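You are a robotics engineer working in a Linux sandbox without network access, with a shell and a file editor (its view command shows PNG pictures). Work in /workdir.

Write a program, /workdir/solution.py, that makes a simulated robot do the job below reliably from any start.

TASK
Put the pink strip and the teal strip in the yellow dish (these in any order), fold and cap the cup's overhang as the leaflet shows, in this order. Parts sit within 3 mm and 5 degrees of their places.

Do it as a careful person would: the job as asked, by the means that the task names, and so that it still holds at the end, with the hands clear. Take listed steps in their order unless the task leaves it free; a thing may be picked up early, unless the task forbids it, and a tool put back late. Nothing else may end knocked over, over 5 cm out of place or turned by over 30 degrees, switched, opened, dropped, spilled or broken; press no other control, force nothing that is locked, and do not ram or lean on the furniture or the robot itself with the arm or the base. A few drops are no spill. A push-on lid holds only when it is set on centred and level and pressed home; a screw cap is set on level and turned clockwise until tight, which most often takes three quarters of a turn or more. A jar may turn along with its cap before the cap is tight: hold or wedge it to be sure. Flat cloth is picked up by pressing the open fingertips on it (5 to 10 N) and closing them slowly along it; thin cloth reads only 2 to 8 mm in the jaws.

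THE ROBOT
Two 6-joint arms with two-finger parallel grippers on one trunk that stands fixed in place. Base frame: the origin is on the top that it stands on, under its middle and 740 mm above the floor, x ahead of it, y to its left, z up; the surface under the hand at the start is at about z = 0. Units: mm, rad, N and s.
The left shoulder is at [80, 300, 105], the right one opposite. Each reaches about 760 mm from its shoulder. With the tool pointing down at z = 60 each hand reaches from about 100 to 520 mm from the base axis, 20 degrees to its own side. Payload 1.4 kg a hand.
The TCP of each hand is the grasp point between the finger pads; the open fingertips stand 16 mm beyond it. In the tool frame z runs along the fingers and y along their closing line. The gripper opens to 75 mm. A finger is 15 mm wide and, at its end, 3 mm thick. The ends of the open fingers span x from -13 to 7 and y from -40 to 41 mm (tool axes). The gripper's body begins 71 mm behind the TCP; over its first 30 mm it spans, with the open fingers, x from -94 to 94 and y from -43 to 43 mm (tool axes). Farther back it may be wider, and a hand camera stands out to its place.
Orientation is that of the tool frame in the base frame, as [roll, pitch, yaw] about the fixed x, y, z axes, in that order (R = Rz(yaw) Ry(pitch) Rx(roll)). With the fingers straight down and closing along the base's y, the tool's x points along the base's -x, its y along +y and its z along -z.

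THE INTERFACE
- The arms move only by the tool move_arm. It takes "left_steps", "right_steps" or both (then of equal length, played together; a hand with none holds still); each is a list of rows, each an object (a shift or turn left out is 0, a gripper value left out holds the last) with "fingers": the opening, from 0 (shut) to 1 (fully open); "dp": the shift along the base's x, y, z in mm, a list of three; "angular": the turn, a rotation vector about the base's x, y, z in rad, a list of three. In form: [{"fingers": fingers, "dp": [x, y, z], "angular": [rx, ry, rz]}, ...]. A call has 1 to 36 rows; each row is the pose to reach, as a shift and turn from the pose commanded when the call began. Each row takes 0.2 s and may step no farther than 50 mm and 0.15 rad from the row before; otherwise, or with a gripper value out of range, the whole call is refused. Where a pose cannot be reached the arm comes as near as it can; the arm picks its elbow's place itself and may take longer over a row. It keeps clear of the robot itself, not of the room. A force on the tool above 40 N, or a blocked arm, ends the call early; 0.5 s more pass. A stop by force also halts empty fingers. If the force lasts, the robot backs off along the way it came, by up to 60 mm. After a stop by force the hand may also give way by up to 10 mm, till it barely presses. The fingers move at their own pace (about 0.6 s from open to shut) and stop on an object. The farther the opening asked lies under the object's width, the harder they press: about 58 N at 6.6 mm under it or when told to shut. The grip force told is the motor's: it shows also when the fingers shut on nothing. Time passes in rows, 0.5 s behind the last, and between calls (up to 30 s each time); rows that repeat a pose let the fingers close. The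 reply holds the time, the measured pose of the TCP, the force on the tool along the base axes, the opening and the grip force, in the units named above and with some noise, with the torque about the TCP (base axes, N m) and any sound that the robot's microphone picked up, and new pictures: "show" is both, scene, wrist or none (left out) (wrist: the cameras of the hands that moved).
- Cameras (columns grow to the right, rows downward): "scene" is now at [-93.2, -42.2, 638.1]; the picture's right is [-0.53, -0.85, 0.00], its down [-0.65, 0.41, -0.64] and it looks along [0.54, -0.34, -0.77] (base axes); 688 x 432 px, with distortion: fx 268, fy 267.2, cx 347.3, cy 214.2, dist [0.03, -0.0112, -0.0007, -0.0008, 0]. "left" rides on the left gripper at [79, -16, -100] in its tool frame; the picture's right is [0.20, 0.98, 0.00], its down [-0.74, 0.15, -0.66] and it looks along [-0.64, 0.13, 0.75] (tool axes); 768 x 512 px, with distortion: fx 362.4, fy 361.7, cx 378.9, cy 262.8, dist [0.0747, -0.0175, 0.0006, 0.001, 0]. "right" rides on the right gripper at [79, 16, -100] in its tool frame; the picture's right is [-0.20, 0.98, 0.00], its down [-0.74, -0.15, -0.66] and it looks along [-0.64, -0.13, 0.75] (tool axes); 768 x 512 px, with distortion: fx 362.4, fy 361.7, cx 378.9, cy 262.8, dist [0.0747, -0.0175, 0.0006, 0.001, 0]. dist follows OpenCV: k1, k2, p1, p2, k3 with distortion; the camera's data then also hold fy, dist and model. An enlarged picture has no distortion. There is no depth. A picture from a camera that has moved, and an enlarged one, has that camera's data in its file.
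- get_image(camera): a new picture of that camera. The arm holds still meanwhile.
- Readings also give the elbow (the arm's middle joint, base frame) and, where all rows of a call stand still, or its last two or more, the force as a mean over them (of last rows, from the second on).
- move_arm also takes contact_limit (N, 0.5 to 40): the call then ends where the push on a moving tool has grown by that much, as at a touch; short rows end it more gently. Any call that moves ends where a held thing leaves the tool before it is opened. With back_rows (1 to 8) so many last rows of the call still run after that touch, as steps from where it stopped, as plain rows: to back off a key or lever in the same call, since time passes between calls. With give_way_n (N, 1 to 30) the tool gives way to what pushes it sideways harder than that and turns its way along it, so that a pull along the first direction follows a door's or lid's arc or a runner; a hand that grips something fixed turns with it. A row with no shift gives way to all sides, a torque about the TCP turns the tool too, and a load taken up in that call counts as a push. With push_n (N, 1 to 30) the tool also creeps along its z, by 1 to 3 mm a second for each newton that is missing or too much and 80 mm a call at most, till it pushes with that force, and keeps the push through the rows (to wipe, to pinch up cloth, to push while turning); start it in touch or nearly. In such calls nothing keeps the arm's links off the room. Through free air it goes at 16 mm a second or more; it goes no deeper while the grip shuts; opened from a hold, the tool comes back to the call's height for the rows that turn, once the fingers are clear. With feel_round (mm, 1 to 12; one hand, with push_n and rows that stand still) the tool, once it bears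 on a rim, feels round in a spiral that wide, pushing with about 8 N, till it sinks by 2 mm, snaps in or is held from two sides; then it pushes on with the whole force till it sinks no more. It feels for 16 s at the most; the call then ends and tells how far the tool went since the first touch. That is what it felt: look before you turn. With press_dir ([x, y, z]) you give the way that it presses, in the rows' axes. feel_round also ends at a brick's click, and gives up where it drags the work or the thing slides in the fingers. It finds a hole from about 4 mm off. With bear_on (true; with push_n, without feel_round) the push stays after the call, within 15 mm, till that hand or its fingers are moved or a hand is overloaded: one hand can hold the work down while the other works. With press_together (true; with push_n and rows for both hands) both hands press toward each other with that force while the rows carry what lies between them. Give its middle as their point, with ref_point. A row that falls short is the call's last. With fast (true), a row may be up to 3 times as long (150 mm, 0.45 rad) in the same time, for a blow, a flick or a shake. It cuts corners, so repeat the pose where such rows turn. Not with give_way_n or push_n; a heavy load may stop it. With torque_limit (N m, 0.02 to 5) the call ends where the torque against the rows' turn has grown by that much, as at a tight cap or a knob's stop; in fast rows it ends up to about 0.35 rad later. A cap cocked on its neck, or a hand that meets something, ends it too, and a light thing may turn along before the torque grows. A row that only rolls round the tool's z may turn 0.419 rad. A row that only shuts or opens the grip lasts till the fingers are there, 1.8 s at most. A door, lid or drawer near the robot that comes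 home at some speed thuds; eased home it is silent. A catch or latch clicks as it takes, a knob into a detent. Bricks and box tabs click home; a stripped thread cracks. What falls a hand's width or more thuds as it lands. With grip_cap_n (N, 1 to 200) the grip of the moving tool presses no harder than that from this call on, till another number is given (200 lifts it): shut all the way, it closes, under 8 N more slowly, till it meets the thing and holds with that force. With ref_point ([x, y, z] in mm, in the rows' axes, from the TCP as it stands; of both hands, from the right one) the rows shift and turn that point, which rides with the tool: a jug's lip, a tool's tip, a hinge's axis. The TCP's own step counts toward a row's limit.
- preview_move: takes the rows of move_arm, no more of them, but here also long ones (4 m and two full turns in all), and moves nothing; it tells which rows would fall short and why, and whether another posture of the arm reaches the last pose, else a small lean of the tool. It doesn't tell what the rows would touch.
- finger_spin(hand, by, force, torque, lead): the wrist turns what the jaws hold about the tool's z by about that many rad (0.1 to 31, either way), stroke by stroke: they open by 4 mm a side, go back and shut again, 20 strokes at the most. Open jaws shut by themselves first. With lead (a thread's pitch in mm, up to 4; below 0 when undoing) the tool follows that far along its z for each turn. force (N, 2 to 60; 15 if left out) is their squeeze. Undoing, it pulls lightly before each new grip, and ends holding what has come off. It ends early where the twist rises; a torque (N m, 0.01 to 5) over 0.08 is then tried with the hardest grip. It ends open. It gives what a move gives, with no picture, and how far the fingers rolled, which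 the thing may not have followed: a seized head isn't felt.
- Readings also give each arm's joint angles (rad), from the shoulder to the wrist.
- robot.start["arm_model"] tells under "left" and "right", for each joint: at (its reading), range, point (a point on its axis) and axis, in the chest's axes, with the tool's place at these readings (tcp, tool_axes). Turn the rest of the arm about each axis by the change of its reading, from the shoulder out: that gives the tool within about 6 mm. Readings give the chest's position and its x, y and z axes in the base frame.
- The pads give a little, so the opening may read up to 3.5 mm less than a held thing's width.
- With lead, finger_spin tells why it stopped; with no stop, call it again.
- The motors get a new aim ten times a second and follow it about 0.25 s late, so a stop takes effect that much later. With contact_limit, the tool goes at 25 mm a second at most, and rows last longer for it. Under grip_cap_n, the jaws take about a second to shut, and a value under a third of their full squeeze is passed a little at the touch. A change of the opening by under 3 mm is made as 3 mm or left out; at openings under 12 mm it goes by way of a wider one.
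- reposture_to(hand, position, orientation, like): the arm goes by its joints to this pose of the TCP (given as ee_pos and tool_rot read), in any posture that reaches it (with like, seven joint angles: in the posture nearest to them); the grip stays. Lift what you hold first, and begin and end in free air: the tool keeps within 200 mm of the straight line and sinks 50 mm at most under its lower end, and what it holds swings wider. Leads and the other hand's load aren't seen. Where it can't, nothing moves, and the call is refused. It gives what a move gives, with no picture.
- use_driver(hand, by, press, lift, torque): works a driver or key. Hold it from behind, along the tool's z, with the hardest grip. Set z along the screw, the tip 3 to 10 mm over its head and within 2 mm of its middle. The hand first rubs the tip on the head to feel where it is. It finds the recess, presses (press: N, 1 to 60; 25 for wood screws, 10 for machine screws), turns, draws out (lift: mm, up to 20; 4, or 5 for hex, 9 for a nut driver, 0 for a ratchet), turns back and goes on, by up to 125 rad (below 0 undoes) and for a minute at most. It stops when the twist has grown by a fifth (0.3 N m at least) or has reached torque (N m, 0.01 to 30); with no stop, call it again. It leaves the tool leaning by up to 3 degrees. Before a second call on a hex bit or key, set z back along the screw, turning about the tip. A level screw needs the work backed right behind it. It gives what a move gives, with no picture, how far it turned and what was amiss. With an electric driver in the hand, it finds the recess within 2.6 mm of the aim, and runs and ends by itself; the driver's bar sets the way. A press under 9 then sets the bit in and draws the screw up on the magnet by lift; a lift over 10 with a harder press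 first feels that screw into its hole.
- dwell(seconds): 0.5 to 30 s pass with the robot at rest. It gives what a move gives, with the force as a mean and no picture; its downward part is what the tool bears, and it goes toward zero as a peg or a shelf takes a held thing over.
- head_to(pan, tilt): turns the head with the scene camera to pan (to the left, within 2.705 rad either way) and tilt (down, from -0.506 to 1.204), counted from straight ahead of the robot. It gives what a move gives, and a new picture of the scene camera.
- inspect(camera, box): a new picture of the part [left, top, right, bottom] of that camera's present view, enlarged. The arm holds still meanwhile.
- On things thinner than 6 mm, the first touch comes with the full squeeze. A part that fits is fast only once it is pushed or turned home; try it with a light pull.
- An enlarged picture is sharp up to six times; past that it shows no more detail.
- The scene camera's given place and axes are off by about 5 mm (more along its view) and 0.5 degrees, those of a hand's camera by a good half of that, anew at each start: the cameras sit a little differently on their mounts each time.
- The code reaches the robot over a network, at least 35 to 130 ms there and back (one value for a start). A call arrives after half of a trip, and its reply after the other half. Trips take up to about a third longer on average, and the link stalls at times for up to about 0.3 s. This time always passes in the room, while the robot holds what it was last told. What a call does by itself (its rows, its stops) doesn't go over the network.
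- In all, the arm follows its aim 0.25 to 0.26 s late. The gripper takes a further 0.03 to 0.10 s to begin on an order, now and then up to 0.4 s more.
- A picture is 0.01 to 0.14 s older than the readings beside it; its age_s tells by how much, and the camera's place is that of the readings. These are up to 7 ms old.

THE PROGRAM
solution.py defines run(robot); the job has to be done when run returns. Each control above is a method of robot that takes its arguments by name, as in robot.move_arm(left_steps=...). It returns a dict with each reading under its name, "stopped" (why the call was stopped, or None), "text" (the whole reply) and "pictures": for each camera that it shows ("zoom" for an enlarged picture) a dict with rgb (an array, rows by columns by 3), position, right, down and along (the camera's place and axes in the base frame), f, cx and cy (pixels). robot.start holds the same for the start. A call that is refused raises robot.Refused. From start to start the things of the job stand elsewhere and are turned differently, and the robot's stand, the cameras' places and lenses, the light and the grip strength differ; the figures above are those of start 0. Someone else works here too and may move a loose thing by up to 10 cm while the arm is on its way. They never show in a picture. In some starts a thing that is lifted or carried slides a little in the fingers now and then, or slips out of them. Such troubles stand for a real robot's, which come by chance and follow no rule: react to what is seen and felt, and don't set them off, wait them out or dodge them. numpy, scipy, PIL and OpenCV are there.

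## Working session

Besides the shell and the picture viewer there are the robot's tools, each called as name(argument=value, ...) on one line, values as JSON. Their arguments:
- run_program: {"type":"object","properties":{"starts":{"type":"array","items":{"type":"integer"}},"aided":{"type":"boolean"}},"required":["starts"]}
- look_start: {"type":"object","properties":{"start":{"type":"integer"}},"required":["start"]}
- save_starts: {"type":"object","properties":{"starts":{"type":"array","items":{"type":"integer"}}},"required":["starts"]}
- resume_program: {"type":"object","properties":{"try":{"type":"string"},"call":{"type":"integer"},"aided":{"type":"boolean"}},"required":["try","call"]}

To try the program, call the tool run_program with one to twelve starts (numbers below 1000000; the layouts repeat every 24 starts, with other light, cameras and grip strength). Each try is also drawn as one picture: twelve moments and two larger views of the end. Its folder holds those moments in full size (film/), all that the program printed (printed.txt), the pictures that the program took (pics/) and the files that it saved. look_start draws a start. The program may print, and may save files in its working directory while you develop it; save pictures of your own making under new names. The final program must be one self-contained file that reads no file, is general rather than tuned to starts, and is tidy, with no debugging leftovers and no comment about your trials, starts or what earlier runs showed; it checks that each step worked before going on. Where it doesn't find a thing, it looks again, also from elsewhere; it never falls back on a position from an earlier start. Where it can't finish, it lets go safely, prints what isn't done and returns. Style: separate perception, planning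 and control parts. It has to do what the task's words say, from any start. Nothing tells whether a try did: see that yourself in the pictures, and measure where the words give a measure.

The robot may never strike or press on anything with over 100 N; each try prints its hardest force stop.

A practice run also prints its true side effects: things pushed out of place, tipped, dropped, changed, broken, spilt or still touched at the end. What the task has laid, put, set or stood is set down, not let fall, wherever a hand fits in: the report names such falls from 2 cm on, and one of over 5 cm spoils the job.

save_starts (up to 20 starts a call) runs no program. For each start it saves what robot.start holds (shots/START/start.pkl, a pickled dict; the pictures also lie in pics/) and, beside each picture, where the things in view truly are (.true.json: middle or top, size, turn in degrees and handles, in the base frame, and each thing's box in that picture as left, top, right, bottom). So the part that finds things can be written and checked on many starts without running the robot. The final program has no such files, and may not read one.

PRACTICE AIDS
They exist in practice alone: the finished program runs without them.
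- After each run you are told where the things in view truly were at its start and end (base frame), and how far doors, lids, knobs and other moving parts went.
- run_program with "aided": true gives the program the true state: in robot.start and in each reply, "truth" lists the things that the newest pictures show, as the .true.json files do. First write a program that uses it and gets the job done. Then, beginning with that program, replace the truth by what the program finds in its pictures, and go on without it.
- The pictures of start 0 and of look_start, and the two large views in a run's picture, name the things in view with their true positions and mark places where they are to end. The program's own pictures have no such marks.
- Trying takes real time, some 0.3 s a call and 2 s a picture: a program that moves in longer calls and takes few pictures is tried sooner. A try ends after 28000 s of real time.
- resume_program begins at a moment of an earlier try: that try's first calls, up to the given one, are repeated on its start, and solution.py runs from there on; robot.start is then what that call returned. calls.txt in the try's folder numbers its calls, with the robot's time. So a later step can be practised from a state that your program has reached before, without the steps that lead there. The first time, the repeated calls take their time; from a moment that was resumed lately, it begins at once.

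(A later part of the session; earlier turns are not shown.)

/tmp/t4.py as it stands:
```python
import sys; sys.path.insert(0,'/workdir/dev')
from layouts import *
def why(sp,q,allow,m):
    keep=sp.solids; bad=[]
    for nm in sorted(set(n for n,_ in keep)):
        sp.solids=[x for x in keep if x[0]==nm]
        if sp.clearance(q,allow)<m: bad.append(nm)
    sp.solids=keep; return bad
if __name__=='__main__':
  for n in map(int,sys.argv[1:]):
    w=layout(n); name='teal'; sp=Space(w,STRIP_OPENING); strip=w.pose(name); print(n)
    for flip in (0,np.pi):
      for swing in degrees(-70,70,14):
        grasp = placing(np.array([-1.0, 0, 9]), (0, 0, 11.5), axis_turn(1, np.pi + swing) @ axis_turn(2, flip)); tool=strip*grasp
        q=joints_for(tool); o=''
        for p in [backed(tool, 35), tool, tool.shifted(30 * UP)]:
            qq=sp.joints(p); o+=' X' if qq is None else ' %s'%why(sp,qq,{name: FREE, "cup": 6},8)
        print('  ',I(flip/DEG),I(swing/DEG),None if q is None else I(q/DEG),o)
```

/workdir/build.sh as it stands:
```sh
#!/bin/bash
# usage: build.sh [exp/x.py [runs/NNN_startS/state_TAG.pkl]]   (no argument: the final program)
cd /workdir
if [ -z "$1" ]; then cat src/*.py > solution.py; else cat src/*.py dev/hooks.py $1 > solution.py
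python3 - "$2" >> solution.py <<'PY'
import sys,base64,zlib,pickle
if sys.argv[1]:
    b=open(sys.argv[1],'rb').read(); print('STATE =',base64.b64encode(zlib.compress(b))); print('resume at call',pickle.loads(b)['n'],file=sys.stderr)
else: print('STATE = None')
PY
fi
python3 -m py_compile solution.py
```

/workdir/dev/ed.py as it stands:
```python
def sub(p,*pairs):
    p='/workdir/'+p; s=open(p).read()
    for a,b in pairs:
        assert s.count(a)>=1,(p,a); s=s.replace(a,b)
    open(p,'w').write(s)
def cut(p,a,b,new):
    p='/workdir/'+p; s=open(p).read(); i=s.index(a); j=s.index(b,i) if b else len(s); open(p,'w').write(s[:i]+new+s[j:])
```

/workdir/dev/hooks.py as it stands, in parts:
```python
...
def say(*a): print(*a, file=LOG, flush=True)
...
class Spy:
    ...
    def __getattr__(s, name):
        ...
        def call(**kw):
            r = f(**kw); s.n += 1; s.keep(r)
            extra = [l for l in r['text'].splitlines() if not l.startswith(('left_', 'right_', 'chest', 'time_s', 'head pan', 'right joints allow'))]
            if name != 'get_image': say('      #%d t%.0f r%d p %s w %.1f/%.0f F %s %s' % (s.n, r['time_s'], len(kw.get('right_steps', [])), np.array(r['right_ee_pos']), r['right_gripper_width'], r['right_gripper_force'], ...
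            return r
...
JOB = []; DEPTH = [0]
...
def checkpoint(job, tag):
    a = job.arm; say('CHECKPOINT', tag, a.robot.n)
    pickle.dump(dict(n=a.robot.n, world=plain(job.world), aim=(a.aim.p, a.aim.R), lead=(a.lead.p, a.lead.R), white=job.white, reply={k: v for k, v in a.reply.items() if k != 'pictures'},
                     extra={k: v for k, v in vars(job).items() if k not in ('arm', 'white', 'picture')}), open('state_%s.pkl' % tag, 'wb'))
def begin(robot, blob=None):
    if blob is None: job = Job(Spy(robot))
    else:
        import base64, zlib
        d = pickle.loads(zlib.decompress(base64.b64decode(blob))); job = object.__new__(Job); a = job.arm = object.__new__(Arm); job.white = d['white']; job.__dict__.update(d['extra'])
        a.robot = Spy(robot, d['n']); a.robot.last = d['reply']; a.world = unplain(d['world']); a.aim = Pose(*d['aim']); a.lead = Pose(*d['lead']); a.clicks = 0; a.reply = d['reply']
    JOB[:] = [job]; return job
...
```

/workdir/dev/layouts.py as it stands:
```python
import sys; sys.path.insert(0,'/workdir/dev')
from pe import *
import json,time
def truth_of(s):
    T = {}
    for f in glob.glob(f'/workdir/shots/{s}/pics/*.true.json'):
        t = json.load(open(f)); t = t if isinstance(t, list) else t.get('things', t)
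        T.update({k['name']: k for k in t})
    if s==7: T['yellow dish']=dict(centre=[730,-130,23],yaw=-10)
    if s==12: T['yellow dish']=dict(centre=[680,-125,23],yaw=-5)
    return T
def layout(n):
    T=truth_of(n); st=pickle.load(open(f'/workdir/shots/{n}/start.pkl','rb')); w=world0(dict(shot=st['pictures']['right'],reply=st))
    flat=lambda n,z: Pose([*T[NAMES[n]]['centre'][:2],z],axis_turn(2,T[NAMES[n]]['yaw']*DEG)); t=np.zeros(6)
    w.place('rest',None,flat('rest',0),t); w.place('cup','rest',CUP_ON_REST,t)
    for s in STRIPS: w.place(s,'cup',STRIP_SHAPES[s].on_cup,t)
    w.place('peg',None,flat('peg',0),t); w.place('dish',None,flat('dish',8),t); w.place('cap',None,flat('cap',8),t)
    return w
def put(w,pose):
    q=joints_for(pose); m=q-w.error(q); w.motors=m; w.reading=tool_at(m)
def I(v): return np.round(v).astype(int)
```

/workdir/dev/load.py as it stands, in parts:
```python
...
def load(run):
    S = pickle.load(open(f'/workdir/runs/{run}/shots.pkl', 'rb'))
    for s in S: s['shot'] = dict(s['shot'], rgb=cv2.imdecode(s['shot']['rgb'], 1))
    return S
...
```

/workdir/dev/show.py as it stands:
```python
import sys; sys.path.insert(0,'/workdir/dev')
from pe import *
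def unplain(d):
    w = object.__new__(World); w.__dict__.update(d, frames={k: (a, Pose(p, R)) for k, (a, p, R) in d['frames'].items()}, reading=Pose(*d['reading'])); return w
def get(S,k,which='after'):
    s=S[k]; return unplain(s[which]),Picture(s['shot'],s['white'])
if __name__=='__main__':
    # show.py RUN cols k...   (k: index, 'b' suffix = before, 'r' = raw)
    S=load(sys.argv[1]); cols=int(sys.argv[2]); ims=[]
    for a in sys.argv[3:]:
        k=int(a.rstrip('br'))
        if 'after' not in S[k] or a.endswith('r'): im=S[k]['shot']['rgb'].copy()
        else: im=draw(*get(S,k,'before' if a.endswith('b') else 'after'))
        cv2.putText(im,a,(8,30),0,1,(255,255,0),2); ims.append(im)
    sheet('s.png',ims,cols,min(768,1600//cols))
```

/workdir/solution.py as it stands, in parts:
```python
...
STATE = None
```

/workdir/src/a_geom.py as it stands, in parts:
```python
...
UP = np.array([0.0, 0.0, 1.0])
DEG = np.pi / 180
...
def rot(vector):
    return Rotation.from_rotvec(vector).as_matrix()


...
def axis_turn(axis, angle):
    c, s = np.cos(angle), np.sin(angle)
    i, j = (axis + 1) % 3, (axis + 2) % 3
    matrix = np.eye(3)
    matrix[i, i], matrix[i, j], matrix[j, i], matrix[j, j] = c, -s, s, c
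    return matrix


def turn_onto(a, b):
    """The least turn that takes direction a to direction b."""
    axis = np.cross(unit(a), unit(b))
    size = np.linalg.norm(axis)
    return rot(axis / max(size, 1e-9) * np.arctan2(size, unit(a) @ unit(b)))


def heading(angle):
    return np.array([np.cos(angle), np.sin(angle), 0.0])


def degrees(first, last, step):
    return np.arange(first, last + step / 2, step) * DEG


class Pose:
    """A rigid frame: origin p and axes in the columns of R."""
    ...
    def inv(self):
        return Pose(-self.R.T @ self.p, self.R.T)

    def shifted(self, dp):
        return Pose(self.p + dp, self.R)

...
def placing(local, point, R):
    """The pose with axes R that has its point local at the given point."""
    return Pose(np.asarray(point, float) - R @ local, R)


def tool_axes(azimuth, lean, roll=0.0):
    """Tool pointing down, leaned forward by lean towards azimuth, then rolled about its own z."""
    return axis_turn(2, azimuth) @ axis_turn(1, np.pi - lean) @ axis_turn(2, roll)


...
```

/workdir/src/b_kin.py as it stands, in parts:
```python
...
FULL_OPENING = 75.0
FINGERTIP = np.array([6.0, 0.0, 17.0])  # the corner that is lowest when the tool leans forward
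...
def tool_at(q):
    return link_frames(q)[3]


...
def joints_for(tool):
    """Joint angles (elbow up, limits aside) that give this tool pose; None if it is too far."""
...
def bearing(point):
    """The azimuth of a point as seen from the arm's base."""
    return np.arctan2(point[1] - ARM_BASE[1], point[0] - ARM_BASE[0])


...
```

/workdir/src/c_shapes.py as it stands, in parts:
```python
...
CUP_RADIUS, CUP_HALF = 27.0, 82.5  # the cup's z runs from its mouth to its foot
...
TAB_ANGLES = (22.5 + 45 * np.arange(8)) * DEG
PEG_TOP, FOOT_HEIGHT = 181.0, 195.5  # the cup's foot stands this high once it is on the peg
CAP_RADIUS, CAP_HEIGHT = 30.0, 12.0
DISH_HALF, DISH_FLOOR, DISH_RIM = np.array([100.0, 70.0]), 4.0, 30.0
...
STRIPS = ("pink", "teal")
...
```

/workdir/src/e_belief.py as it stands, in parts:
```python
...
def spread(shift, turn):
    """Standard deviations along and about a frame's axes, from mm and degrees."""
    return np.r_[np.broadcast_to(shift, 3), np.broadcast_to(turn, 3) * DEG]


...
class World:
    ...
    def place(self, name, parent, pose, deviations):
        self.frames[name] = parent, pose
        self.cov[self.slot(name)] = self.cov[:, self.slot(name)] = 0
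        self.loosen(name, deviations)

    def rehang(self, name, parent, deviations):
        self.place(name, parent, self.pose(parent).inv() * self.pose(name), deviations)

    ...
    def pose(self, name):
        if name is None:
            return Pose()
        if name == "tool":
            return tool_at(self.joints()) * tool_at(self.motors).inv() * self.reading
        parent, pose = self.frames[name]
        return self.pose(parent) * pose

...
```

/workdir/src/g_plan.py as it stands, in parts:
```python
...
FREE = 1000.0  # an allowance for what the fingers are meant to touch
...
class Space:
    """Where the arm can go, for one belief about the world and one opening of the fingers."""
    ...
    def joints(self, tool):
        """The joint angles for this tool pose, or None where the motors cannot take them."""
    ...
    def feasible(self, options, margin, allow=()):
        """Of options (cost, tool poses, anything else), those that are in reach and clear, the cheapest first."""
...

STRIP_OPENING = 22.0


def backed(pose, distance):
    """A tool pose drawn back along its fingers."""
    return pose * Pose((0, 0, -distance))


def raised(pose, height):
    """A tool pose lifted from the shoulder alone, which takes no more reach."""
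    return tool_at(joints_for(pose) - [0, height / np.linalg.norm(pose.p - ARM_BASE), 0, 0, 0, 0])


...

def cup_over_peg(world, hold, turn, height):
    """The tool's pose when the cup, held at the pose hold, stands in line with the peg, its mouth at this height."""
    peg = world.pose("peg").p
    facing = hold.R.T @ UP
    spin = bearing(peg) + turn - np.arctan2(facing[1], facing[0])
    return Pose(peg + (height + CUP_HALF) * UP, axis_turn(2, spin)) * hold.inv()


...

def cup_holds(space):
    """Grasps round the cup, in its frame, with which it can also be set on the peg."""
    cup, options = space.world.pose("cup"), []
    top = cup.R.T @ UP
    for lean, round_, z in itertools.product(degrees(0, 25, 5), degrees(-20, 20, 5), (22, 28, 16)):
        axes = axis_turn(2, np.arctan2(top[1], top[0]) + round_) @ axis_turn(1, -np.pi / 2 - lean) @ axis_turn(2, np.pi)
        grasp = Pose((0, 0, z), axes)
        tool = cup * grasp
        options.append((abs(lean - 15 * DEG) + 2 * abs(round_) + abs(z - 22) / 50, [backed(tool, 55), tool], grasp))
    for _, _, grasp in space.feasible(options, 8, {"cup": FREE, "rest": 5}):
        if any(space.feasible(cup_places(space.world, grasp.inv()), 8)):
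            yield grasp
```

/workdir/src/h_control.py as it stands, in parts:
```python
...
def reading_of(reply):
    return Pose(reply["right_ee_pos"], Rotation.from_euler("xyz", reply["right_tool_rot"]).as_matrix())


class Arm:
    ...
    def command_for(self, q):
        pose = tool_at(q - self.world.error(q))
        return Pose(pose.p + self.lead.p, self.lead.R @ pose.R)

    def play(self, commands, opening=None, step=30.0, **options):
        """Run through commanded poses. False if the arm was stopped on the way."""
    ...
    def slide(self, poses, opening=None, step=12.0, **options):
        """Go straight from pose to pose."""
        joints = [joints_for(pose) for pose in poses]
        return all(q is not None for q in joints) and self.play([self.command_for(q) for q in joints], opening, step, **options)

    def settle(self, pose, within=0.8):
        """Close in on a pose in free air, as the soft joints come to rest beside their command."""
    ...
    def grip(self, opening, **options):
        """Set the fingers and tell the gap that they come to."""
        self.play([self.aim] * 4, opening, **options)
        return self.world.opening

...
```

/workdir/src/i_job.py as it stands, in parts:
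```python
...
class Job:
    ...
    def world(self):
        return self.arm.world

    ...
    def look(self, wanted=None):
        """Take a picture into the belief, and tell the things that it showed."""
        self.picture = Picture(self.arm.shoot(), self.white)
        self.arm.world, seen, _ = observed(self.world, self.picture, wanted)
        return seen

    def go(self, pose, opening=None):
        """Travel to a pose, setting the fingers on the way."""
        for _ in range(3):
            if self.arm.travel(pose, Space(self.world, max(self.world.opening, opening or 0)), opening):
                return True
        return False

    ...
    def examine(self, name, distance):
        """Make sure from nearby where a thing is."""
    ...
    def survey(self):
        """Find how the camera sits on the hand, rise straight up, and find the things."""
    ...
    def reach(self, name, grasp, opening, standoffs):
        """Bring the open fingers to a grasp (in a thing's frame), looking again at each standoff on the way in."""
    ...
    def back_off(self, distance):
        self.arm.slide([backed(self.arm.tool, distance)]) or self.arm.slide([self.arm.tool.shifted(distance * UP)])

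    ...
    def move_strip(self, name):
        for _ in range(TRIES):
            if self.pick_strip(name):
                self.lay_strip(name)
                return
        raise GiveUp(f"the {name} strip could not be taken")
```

```bash
cd /workdir && python3 - <<'EOF'
import sys; sys.path.insert(0,'/workdir/dev')
from ed import *
sub('src/g_plan.py',('[backed(tool, 55), tool], grasp))','[backed(tool, 55), tool, tool.shifted(30 * UP)], grasp))'))
cut('src/g_plan.py','def cup_over_peg','def cup_holds','''def over_peg(world, hold, turn, height):
    """The tool's pose when a thing, held at the pose hold, stands upright in line with the peg at this height."""
    peg = world.pose("peg").p
    facing = hold.R.T @ UP
    spin = bearing(peg) + turn - np.arctan2(facing[1], facing[0])
    return Pose(peg + height * UP, axis_turn(2, spin)) * hold.inv()


def cup_places(world, hold):
    heights = (CUP_OVER_PEG, PEG_TOP + 30, CUP_ON_PEG - 8)
    return [(abs(turn), [over_peg(world, hold, turn, height) for height in heights], turn) for turn in degrees(-40, 40, 10)]


def peg_views(space, turn):
    """Poses near the peg with the held cup rolled aside, so that the camera sees past it."""
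    q = joints_for(over_peg(space.world, space.world.frames["cup"][1], turn, PEG_TOP + 55))
    options = []
    for roll, dip, back in itertools.product(degrees(-75, 75, 150), degrees(0, 20, 10), (20, 45, 70)):
        tool = tool_at(q + [0, 0, 0, 0, 0, roll])
        tool = Pose(tool.p - back * heading(q[0]), rot(dip * heading(q[0] + np.pi / 2)) @ tool.R)
        options.append((back / 100 - dip, [tool]))
    return (pose for _, (pose,) in space.feasible(options, 20))


''')
sub('src/c_shapes.py',('CAP_RADIUS, CAP_HEIGHT =','CUP_ON_PEG, CUP_OVER_PEG = FOOT_HEIGHT - CUP_HALF, PEG_TOP + CUP_HALF + 25\nCAP_RADIUS, CAP_HEIGHT ='))
open('/workdir/src/g_plan.py','a').write('''

# The fingertip's way over a tab: distance from the cup's axis, and height over its foot.
TAB_STROKE = ((40, 18), (40, 7), (30, 6), (21, 2), (19, -3), (18, 18))


def tab_stroke(cup, angle, axes, deeper=0.0):
    """Tool poses that push one tab over and press it flat with the closed fingertips."""
    return [placing(FINGERTIP, cup(r * heading(angle) + (CUP_HALF + h - deeper * (h < 5)) * UP), axes) for r, h in TAB_STROKE]


def folding_axes(space):
    """The most upright tool axes with which all tabs are in reach."""
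    cup, options = space.world.pose("cup"), []
    for lean in degrees(30, 60, 2.5):
        axes = tool_axes(bearing(cup.p), lean)
        options.append((lean, [tab_stroke(cup, angle, axes)[0].shifted(10 * UP) for angle in TAB_ANGLES], axes))
    return next((axes for _, _, axes in space.feasible(options, 3)), None)


def cap_holds(space, opening):
    """Grasps across the cap, in its frame, with which it can also be set on the cup."""
    cap, options = space.world.pose("cap"), []
    level = Pose(cap.p, turn_onto(UP, cap.R[:, 2]))
    for turn, lean in itertools.product(degrees(-50, 50, 10), degrees(20, 60, 2)):
        tool = level * placing(FINGERTIP, (0, 0, 2.5), tool_axes(bearing(cap.p) + turn, lean))
        options.append((abs(turn) / 2 + lean, [raised(tool, 30), tool], cap.inv() * tool)) if joints_for(tool) is not None else None
    for _, _, grasp in space.feasible(options, 2, {"cap": FREE, "board": 9, "table": 2}):
        if any(space.feasible(cap_places(space.world, grasp.inv()), 2, {"cup": FREE})):
            yield grasp


def cap_places(world, hold):
    heights = (FOOT_HEIGHT + 25, FOOT_HEIGHT - CAP_HEIGHT)
    return [(abs(turn), [over_peg(world, hold, turn, height) for height in heights], turn) for turn in degrees(-30, 30, 10)]
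''')
open('/workdir/src/i_job.py','a').write('''
    # ---- the cup

    def pick_cup(self):
        self.examine("rest", 270)
        grasp = next(cup_holds(Space(self.world, FULL_OPENING)), None)
        if grasp is None or not self.reach("cup", grasp, FULL_OPENING, (55, 25)):
            return False
        self.arm.grip(0)
        away = 5 * self.world.pose("cup").R[:, 2]
        self.world.rehang("cup", "tool", spread(1.5, 1.5))
        self.arm.slide([self.arm.tool.shifted(35 * UP + away)], step=8)
        self.look()
        return True

    def put_cup(self):
        space = Space(self.world, self.world.opening)
        _, _, turn = next(space.feasible(cup_places(self.world, self.world.frames["cup"][1]), 8))

        def at(height):
            return over_peg(self.world, self.world.frames["cup"][1], turn, height)

        self.go(next(peg_views(space, turn)))
        self.look("peg")
        self.go(at(CUP_OVER_PEG))
        self.look()
        self.arm.settle(at(CUP_OVER_PEG))
        self.arm.slide([at(height) for height in np.linspace(CUP_OVER_PEG, CUP_ON_PEG - 8, 9)[1:]], contact_limit=10)
        self.look()
        cup = self.world.pose("cup")
        if cup.p[2] > CUP_ON_PEG + 10:
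            return False
        self.arm.grip(FULL_OPENING)
        seat = Pose(self.world.pose("peg").p + CUP_ON_PEG * UP, turn_onto(cup.R[:, 2], UP) @ cup.R)
        self.world.place("cup", "peg", self.world.pose("peg").inv() * seat, spread((1.2, 1.2, 0.2), (0.6, 0.6, 2)))
        self.back_off(70)
        self.look()
        return True

    # ---- the tabs

    def fold_tabs(self):
        axes = folding_axes(Space(self.world, 0))
        self.go(tab_stroke(self.world.pose("cup"), 0, axes)[-1].shifted(15 * UP), 0)
        for k in (0, 2, 4, 6, 1, 3, 5, 7):
            def stroke():
                return tab_stroke(self.world.pose("cup"), TAB_ANGLES[k], axes)

            self.arm.slide(stroke()[:1])
            self.look()
            self.arm.settle(stroke()[0])
            self.arm.slide(stroke()[1:], step=4)
        self.look()
''')
EOF
cat > exp/j1.py <<'EOF'
@guarded
def run(robot):
    job = begin(robot, STATE)
    job.survey(); checkpoint(job, 'survey')
    for name in STRIPS:
        job.move_strip(name); checkpoint(job, name)
    job.pick_cup(); checkpoint(job, 'held')
    if job.put_cup():
        checkpoint(job, 'peg')
        job.fold_tabs(); checkpoint(job, 'tabs')
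EOF
./build.sh exp/j1.py
```

```text
(no output)
```

run_program(starts=[0], aided=true)

```text
start 0: the program ran to its end; ended at 135 s after 78 calls; force stops 0; side effects: af cup is still touched; picture: runs/017_start0/film.png
truly, at the start (base frame, mm): pink strip middle [234.0, -199.0, 84.0], turned -21.0 degrees; dish top [731.0, -146.0, 12.0], turned -2.0 degrees; teal strip middle [250.0, -170.0, 82.0], turned 173.0 degrees; purple cup peg middle [489.0, -107.0, 91.0], turned 68.0 degrees; slim cup middle [235.0, -185.0, 50.0], turned -104.0 degrees; gold foot cap middle [670.0, -292.0, 14.0], turned 56.0 degrees; leaflet middle [484.0, 127.0, 133.0], turned 11.0 degrees; wooden cup rest middle [240.0, -187.0, 23.0], turned -14.0 degrees; small pine board middle [729.0, -192.0, 4.0], turned -2.0 degrees; yellow dish middle [731.0, -146.0, 23.0], turned -2.0 degrees
truly, at the end (base frame, mm): dish top [731.0, -146.0, 12.0], turned -2.0 degrees; teal strip middle [707.0, -143.0, 26.0], turned 44.0 degrees; purple cup peg middle [489.0, -107.0, 91.0], turned 68.0 degrees; slim cup middle [240.0, -184.0, 82.0], turned -104.0 degrees; third vinyl tab middle [331.0, -182.0, 93.0], turned to -4.0 degrees (shut 90.0, open 0.0); fourth vinyl tab middle [328.0, -195.0, 106.0], turned to -4.0 degrees (shut 90.0, open 0.0); wooden cup rest middle [240.0, -187.0, 23.0], turned -14.0 degrees; leaflet middle [484.0, 127.0, 133.0], turned 11.0 degrees
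truly, parts that move: fourth vinyl tab turns from 90 (shut) to 0 (open) degrees: -4 at the start, -4 to -4 on the way, -4 at the end; fifth vinyl tab turns from 90 (shut) to 0 (open) degrees: -4 at the start, -4 to -4 on the way, -4 at the end; third vinyl tab turns from 90 (shut) to 0 (open) degrees: -4 at the start, -4 to -4 on the way, -4 at the end; sixth vinyl tab turns from 90 (shut) to 0 (open) degrees: -4 at the start, -4 to -4 on the way, -4 at the end; seventh vinyl tab turns from 90 (shut) to 0 (open) degrees: -4 at the start, -4 to -4 on the way, -4 at the end; eighth vinyl tab turns from 90 (shut) to 0 (open) degrees: -4 at the start, -4 to -4 on the way, -4 at the end; second vinyl tab turns from 90 (shut) to 0 (open) degrees: -4 at the start, -4 to -4 on the way, -4 at the end; first vinyl tab turns from 90 (shut) to 0 (open) degrees: -4 at the start, -4 to -4 on the way, -4 at the end
EXC     try: r = f(s, *a, **k)
             ~^^^^^^^^^^^^
  File "solution.py", line 1365, in put_cup
    _, _, turn = next(space.feasible(cup_places(self.world, self.world.frames["cup"][1]), 8))
                 ~~~~^^^^^^^^^^^^^^^^^^^^^^^^^^^^^^^^^^^^^^^^^^^^^^^^^^^^^^^^^^^^^^^^^^^^^^^^
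StopIteration
```

```bash
cd /workdir && sed -n '18,200p' runs/017_start0/log.txt | cut -c1-170 | grep -v '> go' | head -110
```

```text
CHECKPOINT survey 12
> move_strip pink
 > pick_strip pink
  > examine rest 270
      #13 t30 r18 p [ 190.  -232.8  147.3] w 22.2/0 F [1. 1. 0.] 
    pic 5 #14 dish(3.8,0.8) peg(2.0,1.0)[-3. -6.] rest(1.6,0.8)[-3. -4.] pink(1.9,0.5) MISSED {'teal'}
  > reach pink 22.0
      #15 t33 r12 p [ 153.9 -177.   131.8] w 22.2/0 F [-1. -2. -1.] 
    pic 6 #16 dish(1.3,0.4) peg(1.7,0.4)[-3. -7.] rest(2.1,0.4)[-3. -5.] cup(1.7,0.2)[-3. -6.  0.] pink(1.8,0.2) teal(1.6,0.3) 
      #17 t34 r1 p [ 154.7 -175.5  131.6] w 22.2/0 F [1. 1. 1.] 
    pic 7 #18 dish(1.5,0.1) peg(1.2,0.2)[-3. -7.] rest(0.7,0.2)[-3. -5.] cup(0.6,0.2)[-3. -6.  0.] pink(0.5,0.1) teal(0.7,0.1) 
      #19 t36 r2 p [ 161.1 -174.3  113. ] w 22.2/0 F [-2.  0.  2.] 
      #20 t37 r1 p [ 161.1 -173.5  110.9] w 22.2/0 F [-1. -1. -0.] 
    pic 8 #21 dish(2.8,0.3) peg(1.7,0.3)[-3. -7.] rest(0.5,0.3)[-3. -5.] cup(0.6,0.3)[-3. -6.  0.] pink(0.3,0.4) teal(0.9,0.3) 
      #22 t39 r2 p [ 164.1 -172.7   98.2] w 22.2/0 F [-1. -0.  1.] 
      #23 t40 r1 p [ 164.8 -173.2   98.3] w 22.2/0 F [ 1. -1.  1.] 
      #24 t41 r4 p [ 164.9 -173.2   98.4] w 0.6/58 F [ 0. -1.  0.] 
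      #25 t43 r4 p [ 165.9 -172.8  127.8] w 0.6/58 F [-1. -1. -1.] 
    pic 9 #26 dish(2.2,0.2) peg(1.5,0.2)[-3. -7.] rest(0.8,0.2)[-4. -5.] cup(0.8,0.2)[-3. -6.  0.] pink(0.2,2.3) teal(0.9,0.2) 
 > lay_strip pink
      #27 t56 r36 p [ 680.6 -116.7   85.4] w 0.6/58 F [-7. -1. -0.] 
      #28 t56 r1 p [ 680.6 -116.8   85.5] w 0.6/58 F [-4. -2. -1.] 
    pic 10 #29 dish(2.7,0.3)[ -4. -10.] pink(0.2,1.5) 
      #30 t59 r6 p [ 682.2 -117.4   40. ] w 0.6/59 F [6. 2. 1.] 
      #31 t60 r1 p [ 678.8 -116.8   35.9] w 0.6/58 F [-4. -1.  1.] 
      #32 t60 r1 p [ 678.  -117.3   36.8] w 0.6/58 F [5. 2. 0.] 
      #33 t61 r1 p [ 678.8 -116.8   40. ] w 0.6/58 F [-7. -2. -2.] 
    pic 11 #34 dish(1.9,0.5)[ -4. -11.] 
      #35 t63 r4 p [ 678.9 -117.8   40.9] w 13.5/0 F [-4. -0. -1.] 
      #36 t65 r6 p [ 680.5 -115.5  110.5] w 13.5/0 F [11.  2.  1.] 
    pic 12 #37 dish(1.4,0.4)[ -4. -12.] 
CHECKPOINT pink 37
> move_strip teal
 > pick_strip teal
  > examine rest 270
      #38 t73 r32 p [ 185.9 -234.2  149.5] w 13.5/0 F [ 2. -0.  1.] 
    pic 13 #39 dish(0.8,0.2) peg(0.4,0.2)[-4. -9.] rest(0.9,0.2)[-4. -5.] cup(0.9,0.2)[-4. -6.  0.] MISSED {'teal'}
  > reach teal 22.0
      #40 t76 r11 p [ 308.6 -193.2  123. ] w 21.6/0 F [-2. -0.  0.] 
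    pic 14 #41 dish(1.0,0.4)[ -4. -12.] peg(0.6,0.4)[-4. -9.] cup(1.2,0.4)[-4. -6.  0.] MISSED {'teal'}
      #42 t78 r1 p [ 308.8 -191.2  122.5] w 21.6/0 F [-2.  1. -2.] 
    pic 15 #43 dish(1.3,0.2)[ -4. -12.] peg(0.9,0.2)[-3. -9.] cup(0.3,0.2)[-4. -6.  0.] MISSED {'teal'}
      #44 t79 r2 p [ 308.8 -181.2  104.4] w 21.6/0 F [ 1. -0.  2.] 
      #45 t80 r1 p [ 308.5 -181.4  103.9] w 21.6/0 F [-2. -0. -0.] 
      #46 t81 r1 p [ 308.6 -182.2  103.9] w 21.6/0 F [-1. -0.  0.] 
    pic 16 #47 dish(0.6,0.1)[ -4. -12.] peg(0.6,0.1)[-3. -9.] cup(0.4,0.1)[-4. -6.  0.] MISSED {'teal'}
      #48 t83 r2 p [ 308.  -177.1   92.4] w 21.6/0 F [-0. -1.  1.] 
      #49 t83 r1 p [ 307.8 -176.3   91. ] w 21.6/0 F [ 1. -1.  0.] 
      #50 t85 r4 p [ 307.9 -176.5   91. ] w 0.6/59 F [-0.  1.  1.] 
      #51 t86 r4 p [ 309.1 -176.2  121.6] w 0.6/58 F [2. 0. 0.] 
    pic 17 #52 dish(0.6,0.0)[ -4. -12.] peg(0.5,0.1)[-3. -9.] cup(0.4,0.0)[-4. -6.  0.] MISSED {'teal'}
 > lay_strip teal
      #53 t100 r36 p [ 664.9 -177.6  108.9] w 0.6/58 F [-9. -6. -2.] 
      #54 t102 r3 p [ 666.2 -182.2   86.3] w 0.6/58 F [-9. -5. -1.] 
    pic 18 #55 dish(3.8,0.5)[ -4. -12.] teal(0.1,1.2) MISSED {'cap'}
      #56 t104 r6 p [ 660.5 -177.4   42.1] w 0.6/58 F [7. 4. 1.] 
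      #57 t104 r1 p [ 659.7 -177.8   41. ] w 0.6/58 F [ 6.  2. -0.] 
      #58 t105 r1 p [ 660.2 -180.1   44.5] w 0.6/58 F [-11.  -6.  -1.] 
      #59 t106 r1 p [ 659.6 -179.3   43.1] w 0.6/58 F [2. 1. 0.] 
    pic 19 #60 dish(2.2,0.6)[ -5. -12.] MISSED {'teal'}
      #61 t108 r4 p [ 659.5 -179.2   43. ] w 13.5/0 F [0. 1. 0.] 
      #62 t110 r6 p [ 660.7 -178.   107.8] w 13.5/0 F [ 1. -0. -2.] 
    pic 20 #63 MISSED {'cap'}
CHECKPOINT teal 63
> pick_cup
 > examine rest 270
      #64 t118 r35 p [ 190.  -243.1  146.9] w 13.5/0 F [ 0. -0.  1.] 
    pic 21 #65 dish(1.0,0.3) cap(2.6,0.8)[ -8. -13.   0.] peg(0.7,0.3)[-4. -9.] rest(1.0,0.3)[-5. -5.] cup(0.8,0.3)[-4. -6.  0.] 
 > reach cup 75.0
      #66 t124 r20 p [ 268.1 -189.2  103.1] w 74.4/0 F [-2. -0. -1.] 
    pic 22 #67 rest(1.7,0.2)[-4. -5.] cup(1.7,0.2)[-4. -6.  0.] 
      #68 t125 r1 p [ 267.  -190.   104.3] w 74.4/0 F [ 1. -0.  1.] 
      #69 t126 r1 p [ 267.8 -190.1  104.8] w 74.4/0 F [-2.  0.  2.] 
    pic 23 #70 rest(0.4,0.1)[-4. -5.] cup(0.4,0.1)[-4. -6.  0.] 
      #71 t128 r3 p [ 260.5 -188.4   76.1] w 74.4/0 F [-3. -2. -0.] 
      #72 t129 r1 p [ 260.7 -188.3   76.1] w 74.4/0 F [-2. -1. -0.] 
      #73 t130 r1 p [ 259.9 -187.8   75.2] w 74.4/0 F [-0.  0.  0.] 
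    pic 24 #74 rest(1.3,0.2)[-4. -5.] cup(1.2,0.2)[-4. -6.  0.] 
      #75 t131 r3 p [ 253.4 -185.9   51.8] w 74.4/0 F [ 1. -1.  2.] 
      #76 t133 r4 p [ 252.7 -185.    51.5] w 53.4/58 F [ 1. -1.  0.] 
      #77 t135 r5 p [ 258.9 -184.3   83. ] w 53.4/58 F [ 3.  0. -4.] 
    pic 25 #78 rest(0.2,0.2)[-4. -5.] cup(1.0,1.0)[-3. -5.  0.] 
CHECKPOINT held 78
> put_cup
Traceback (most recent call last):
  File "solution.py", line 1468, in run
    try: f(robot)
         ~^^^^^^^
  File "solution.py", line 1479, in run
    if job.put_cup():
       ~~~~~~~~~~~^^
  File "solution.py", line 1448, in g
    try: r = f(s, *a, **k)
             ~^^^^^^^^^^^^
  File "solution.py", line 1365, in put_cup
    _, _, turn = next(space.feasible(cup_places(self.world, self.world.frames["cup"][1]), 8))
                 ~~~~^^^^^^^^^^^^^^^^^^^^^^^^^^^^^^^^^^^^^^^^^^^^^^^^^^^^^^^^^^^^^^^^^^^^^^^^
StopIteration
```

```bash
cd /workdir && python3 dev/show.py 017_start0 3 10 11 12 14 16 17 18 19 20
```

```text
(no output)
```

View /workdir/view/s.png

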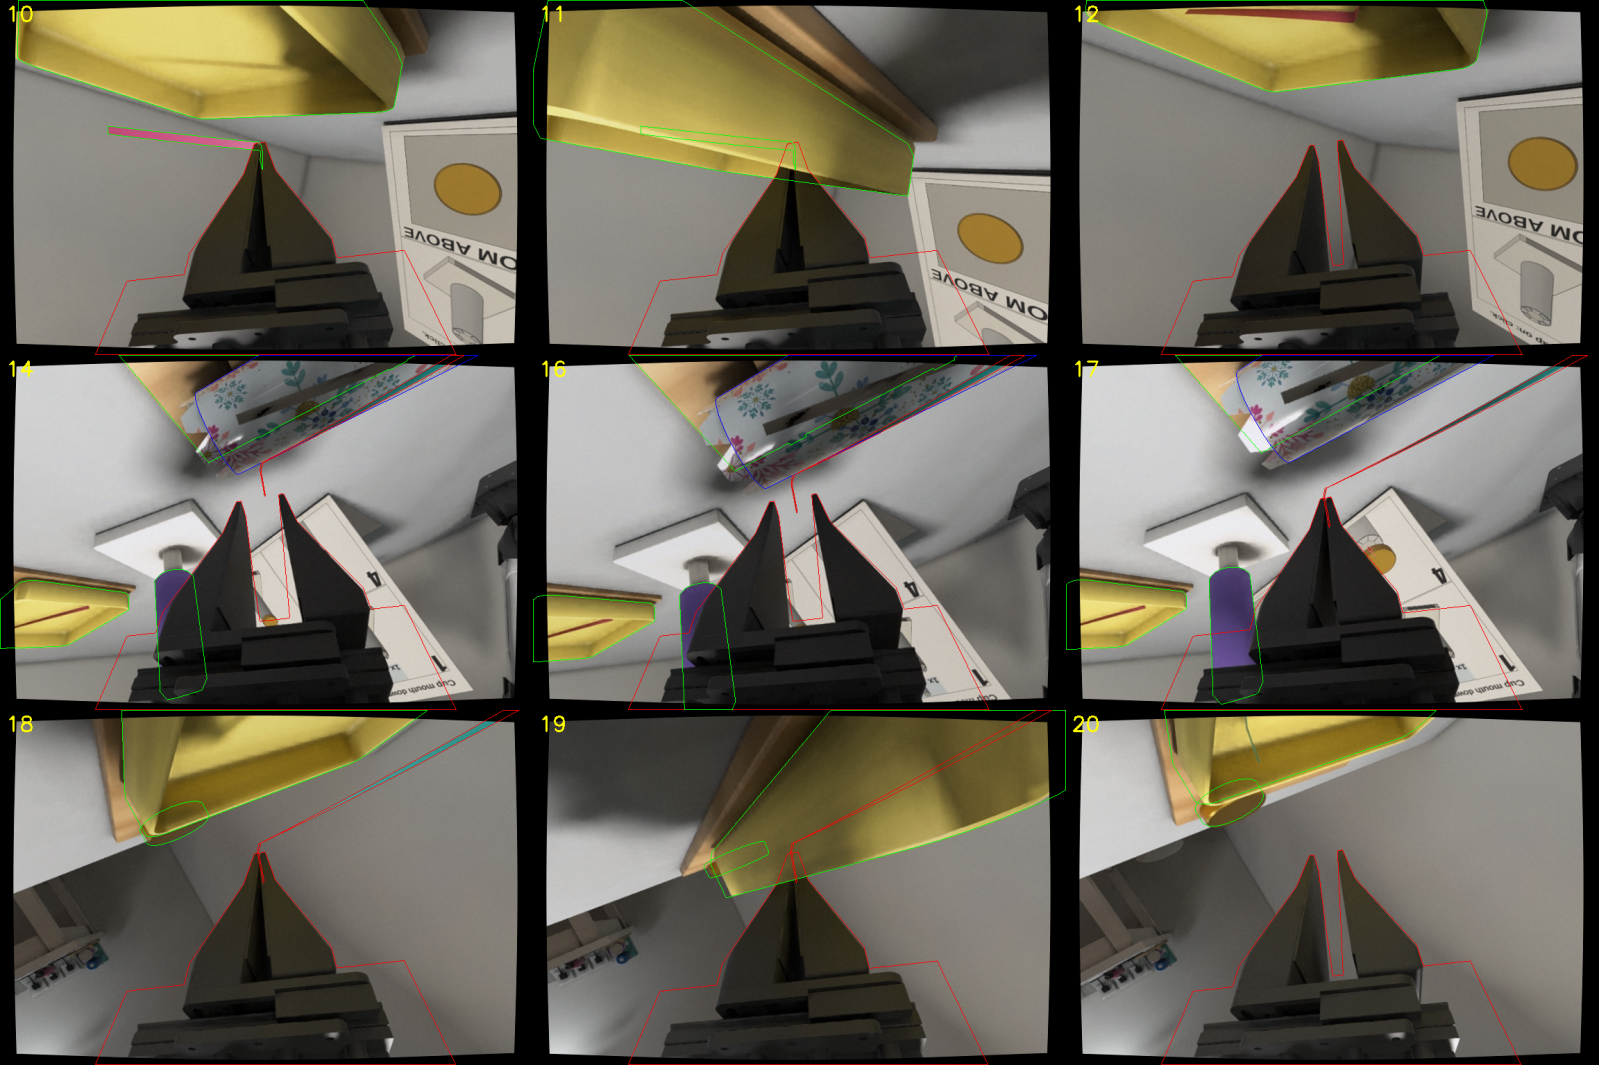

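```bash
cd /workdir && python3 - <<'EOF'
import sys; sys.path.insert(0,'/workdir/dev')
from ed import *
sub('src/i_job.py',('self.world.frames["cup"][1]), 8))','self.world.frames["cup"][1]), 8, {"peg": FREE}))'))
sub('dev/hooks.py',("            if name != 'get_image': say(","            if name == 'move_arm' and JOB: a = JOB[0].arm.aim; row = kw['right_steps'][-1]; c = Pose(a.p + row['dp'], rot(row['angular']) @ a.R); rd = reading_of(r); qc = joints_for(c); extra.insert(0, 'off %s' % (rd.p - c.p) + (' dq %s' % ((joints_for(rd) - qc) / DEG * 10).round().astype(int) if qc is not None and joints_for(rd) is not None else ''))\n            if name != 'get_image': say("))
EOF
cat > exp/j2.py <<'EOF'
@guarded
def run(robot):
    job = begin(robot, STATE)
    if job.put_cup():
        checkpoint(job, 'peg')
        job.fold_tabs(); checkpoint(job, 'tabs')
EOF
./build.sh exp/j2.py runs/017_start0/state_held.pkl; cp runs/017_start0/film.png view/s.png
```

```text
resume at call 78
```

resume_program(try="017_start0", call=78, aided=true)

```text
start 0: the program ran to its end; ended at 135 s after 0 calls; force stops 0; side effects: af cup is still touched; picture: runs/018_start0/film.png
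truly, at the start (base frame, mm): pink strip middle [234.0, -199.0, 84.0], turned -21.0 degrees; dish top [731.0, -146.0, 12.0], turned -2.0 degrees; teal strip middle [250.0, -170.0, 82.0], turned 173.0 degrees; purple cup peg middle [489.0, -107.0, 91.0], turned 68.0 degrees; slim cup middle [235.0, -185.0, 50.0], turned -104.0 degrees; gold foot cap middle [670.0, -292.0, 14.0], turned 56.0 degrees; leaflet middle [484.0, 127.0, 133.0], turned 11.0 degrees; wooden cup rest middle [240.0, -187.0, 23.0], turned -14.0 degrees; small pine board middle [729.0, -192.0, 4.0], turned -2.0 degrees; yellow dish middle [731.0, -146.0, 23.0], turned -2.0 degrees
truly, at the end (base frame, mm): dish top [731.0, -146.0, 12.0], turned -2.0 degrees; teal strip middle [707.0, -143.0, 26.0], turned 44.0 degrees; purple cup peg middle [489.0, -107.0, 91.0], turned 68.0 degrees; slim cup middle [240.0, -184.0, 82.0], turned -104.0 degrees; third vinyl tab middle [331.0, -182.0, 93.0], turned to -4.0 degrees (shut 90.0, open 0.0); fourth vinyl tab middle [328.0, -195.0, 106.0], turned to -4.0 degrees (shut 90.0, open 0.0); wooden cup rest middle [240.0, -187.0, 23.0], turned -14.0 degrees; leaflet middle [484.0, 127.0, 133.0], turned 11.0 degrees
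truly, parts that move: third vinyl tab turns from 90 (shut) to 0 (open) degrees: -4 at the start, -4 to -4 on the way, -4 at the end; fourth vinyl tab turns from 90 (shut) to 0 (open) degrees: -4 at the start, -4 to -4 on the way, -4 at the end
EXC           ~^^^^^^^^^^^^
  File "solution.py", line 1365, in put_cup
    _, _, turn = next(space.feasible(cup_places(self.world, self.world.frames["cup"][1]), 8, {"peg": FREE}))
                 ~~~~^^^^^^^^^^^^^^^^^^^^^^^^^^^^^^^^^^^^^^^^^^^^^^^^^^^^^^^^^^^^^^^^^^^^^^^^^^^^^^^^^^^^^^^
StopIteration
```

```bash
cd /workdir && cat > /tmp/t9.py <<'EOF'
import sys; sys.path.insert(0,'/workdir/dev'); sys.path.insert(0,'/tmp')
from show import *
from t4 import why,I
w=unplain(pickle.load(open('/workdir/runs/017_start0/state_held.pkl','rb'))['world']); sp=Space(w,53)
h=w.frames['cup'][1]; print(h.p,h.R*100)
for c,ps,t in cup_places(w,h)[3:6]:
    for p in ps:
        q=joints_for(p); print(I(t/DEG),I(p.p),I(q/DEG),sp.joints(p) is not None,why(sp,q,{'peg':FREE},8))
EOF
python3 /tmp/t9.py
```

```text
[21.1  0.6  5.3] [[  25.9   -0.9  -96.6]
 [  -1.  -100.     0.7]
 [ -96.6    0.8  -25.9]]
-10 [ 486 -116  310] [ 28  -5  98  13 104   4] True []
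-10 [ 486 -116  233] [ 28  -5 116  -5 104   4] True []
-10 [ 486 -116  127] [ 28   3 133 -31 104   4] True ['table']
0 [ 486 -116  310] [23 -5 98 12 90  0] True []
0 [ 486 -116  233] [ 23  -6 117  -6  90   0] True []
0 [ 486 -116  127] [ 23   2 134 -32  90   0] True ['table']
10 [ 486 -116  310] [19 -5 97 13 76 -4] True []
10 [ 486 -116  233] [ 19  -5 116  -5  76  -4] True []
10 [ 486 -116  127] [ 19   3 133 -31  76  -4] True ['table']
```

```bash
cd /workdir && python3 - <<'EOF'
import sys; sys.path.insert(0,'/workdir/dev')
from ed import *
cut('src/g_plan.py','def cup_places','def peg_views','''def turn_at_peg(space, hold, heights):
    """The direction from which a thing, held at the pose hold, can be brought over the peg at all these heights."""
    options = [(abs(turn), [over_peg(space.world, hold, turn, height) for height in heights], turn) for turn in degrees(-40, 40, 10)]
    return next((turn for _, _, turn in space.feasible(options, 8, {"peg": FREE, "cup": FREE, "table": 30})), None)


''')
sub('src/g_plan.py',('if any(space.feasible(cup_places(space.world, grasp.inv()), 8)):','if turn_at_peg(space, grasp.inv(), CUP_WAY) is not None:'),
('if any(space.feasible(cap_places(space.world, grasp.inv()), 2, {"cup": FREE})):','if turn_at_peg(space, grasp.inv(), CAP_WAY) is not None:'),
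('STRIP_OPENING = 22.0\n','STRIP_OPENING = 22.0\nCUP_WAY = np.linspace(PEG_TOP + CUP_HALF + 25, CUP_ON_PEG - 8, 8)  # heights on the way down\nCAP_WAY = (FOOT_HEIGHT + 25, FOOT_HEIGHT - CAP_HEIGHT)\n'))
cut('src/g_plan.py','\n\ndef cap_places',None,'')
sub('src/c_shapes.py',('CUP_ON_PEG, CUP_OVER_PEG = FOOT_HEIGHT - CUP_HALF, PEG_TOP + CUP_HALF + 25','CUP_ON_PEG = FOOT_HEIGHT - CUP_HALF'))
sub('src/i_job.py',('_, _, turn = next(space.feasible(cup_places(self.world, self.world.frames["cup"][1]), 8, {"peg": FREE}))','turn = turn_at_peg(space, self.world.frames["cup"][1], CUP_WAY)'),
('np.linspace(CUP_OVER_PEG, CUP_ON_PEG - 8, 9)[1:]','CUP_WAY[1:]'),('CUP_OVER_PEG','CUP_WAY[0]'))
sub('src/h_control.py',('self.play([self.command_for(q) for q in joints], opening, step, **options)','self.play([self.command_for(q) for q in joints + joints[-1:]], opening, step, **options)'))
EOF
./build.sh exp/j2.py runs/017_start0/state_held.pkl
```

```text
resume at call 78
```

resume_program(try="017_start0", call=78, aided=true)

```text
start 0: the program ran to its end; ended at 240 s after 56 calls; force stops 0; side effects: none; picture: runs/019_start0/film.png
truly, at the start (base frame, mm): pink strip middle [234.0, -199.0, 84.0], turned -21.0 degrees; dish top [731.0, -146.0, 12.0], turned -2.0 degrees; teal strip middle [250.0, -170.0, 82.0], turned 173.0 degrees; purple cup peg middle [489.0, -107.0, 91.0], turned 68.0 degrees; slim cup middle [235.0, -185.0, 50.0], turned -104.0 degrees; gold foot cap middle [670.0, -292.0, 14.0], turned 56.0 degrees; leaflet middle [484.0, 127.0, 133.0], turned 11.0 degrees; wooden cup rest middle [240.0, -187.0, 23.0], turned -14.0 degrees; small pine board middle [729.0, -192.0, 4.0], turned -2.0 degrees; yellow dish middle [731.0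, -146.0, 23.0], turned -2.0 degrees
truly, at the end (base frame, mm): pink strip middle [736.0, -145.0, 15.0], turned -32.0 degrees; dish top [731.0, -146.0, 12.0], turned -2.0 degrees; teal strip middle [707.0, -143.0, 26.0], turned 44.0 degrees; purple cup peg middle [489.0, -107.0, 91.0], turned 68.0 degrees; slim cup middle [490.0, -107.0, 113.0], turned -67.0 degrees; gold foot cap middle [670.0, -292.0, 14.0], turned 56.0 degrees; fourth vinyl tab middle [470.0, -107.0, 196.0], turned to 90.0 degrees (shut 90.0, open 0.0); fifth vinyl tab middle [476.0, -122.0, 196.0], turned to 90.0 degrees (shut 90.0, open 0.0); third vinyl tab middle [476.0, -93.0, 196.0], turned to 90.0 degrees (shut 90.0, open 0.0); sixth vinyl tab middle [490.0, -130.0, 200.0], turned to 27.0 degrees (shut 90.0, open 0.0); second vinyl tab middle [490.0, -85.0, 200.0], turned to 30.8 degrees (shut 90.0, open 0.0); seventh vinyl tab middle [505.0, -123.0, 199.0], turned to 40.4 degrees (shut 90.0, open 0.0); first vinyl tab middle [505.0, -92.0, 199.0], turned to 51.4 degrees (shut 90.0, open 0.0); eighth vinyl tab middle [510.0, -107.0, 196.0], turned to 90.0 degrees (shut 90.0, open 0.0); leaflet middle [484.0, 127.0, 133.0], turned 11.0 degrees; wooden cup rest middle [240.0, -187.0, 23.0], turned -14.0 degrees
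truly, parts that move: third vinyl tab turns from 90 (shut) to 0 (open) degrees: -4 at the start, -4 to 90 on the way, 90 at the end; fourth vinyl tab turns from 90 (shut) to 0 (open) degrees: -4 at the start, -4 to 90 on the way, 90 at the end; fifth vinyl tab turns from 90 (shut) to 0 (open) degrees: -4 at the start, -4 to 90 on the way, 90 at the end; sixth vinyl tab turns from 90 (shut) to 0 (open) degrees: -4 at the start, -4 to 27 on the way, 27 at the end; seventh vinyl tab turns from 90 (shut) to 0 (open) degrees: -4 at the start, -4 to 40.4 on the way, 40.4 at the end; second vinyl tab turns from 90 (shut) to 0 (open) degrees: -4 at the start, -4 to 30.8 on the way, 30.8 at the end; eighth vinyl tab turns from 90 (shut) to 0 (open) degrees: -4 at the start, -4 to 90 on the way, 90 at the end; first vinyl tab turns from 90 (shut) to 0 (open) degrees: -4 at the start, -4 to 51.4 on the way, 51.4 at the end
```

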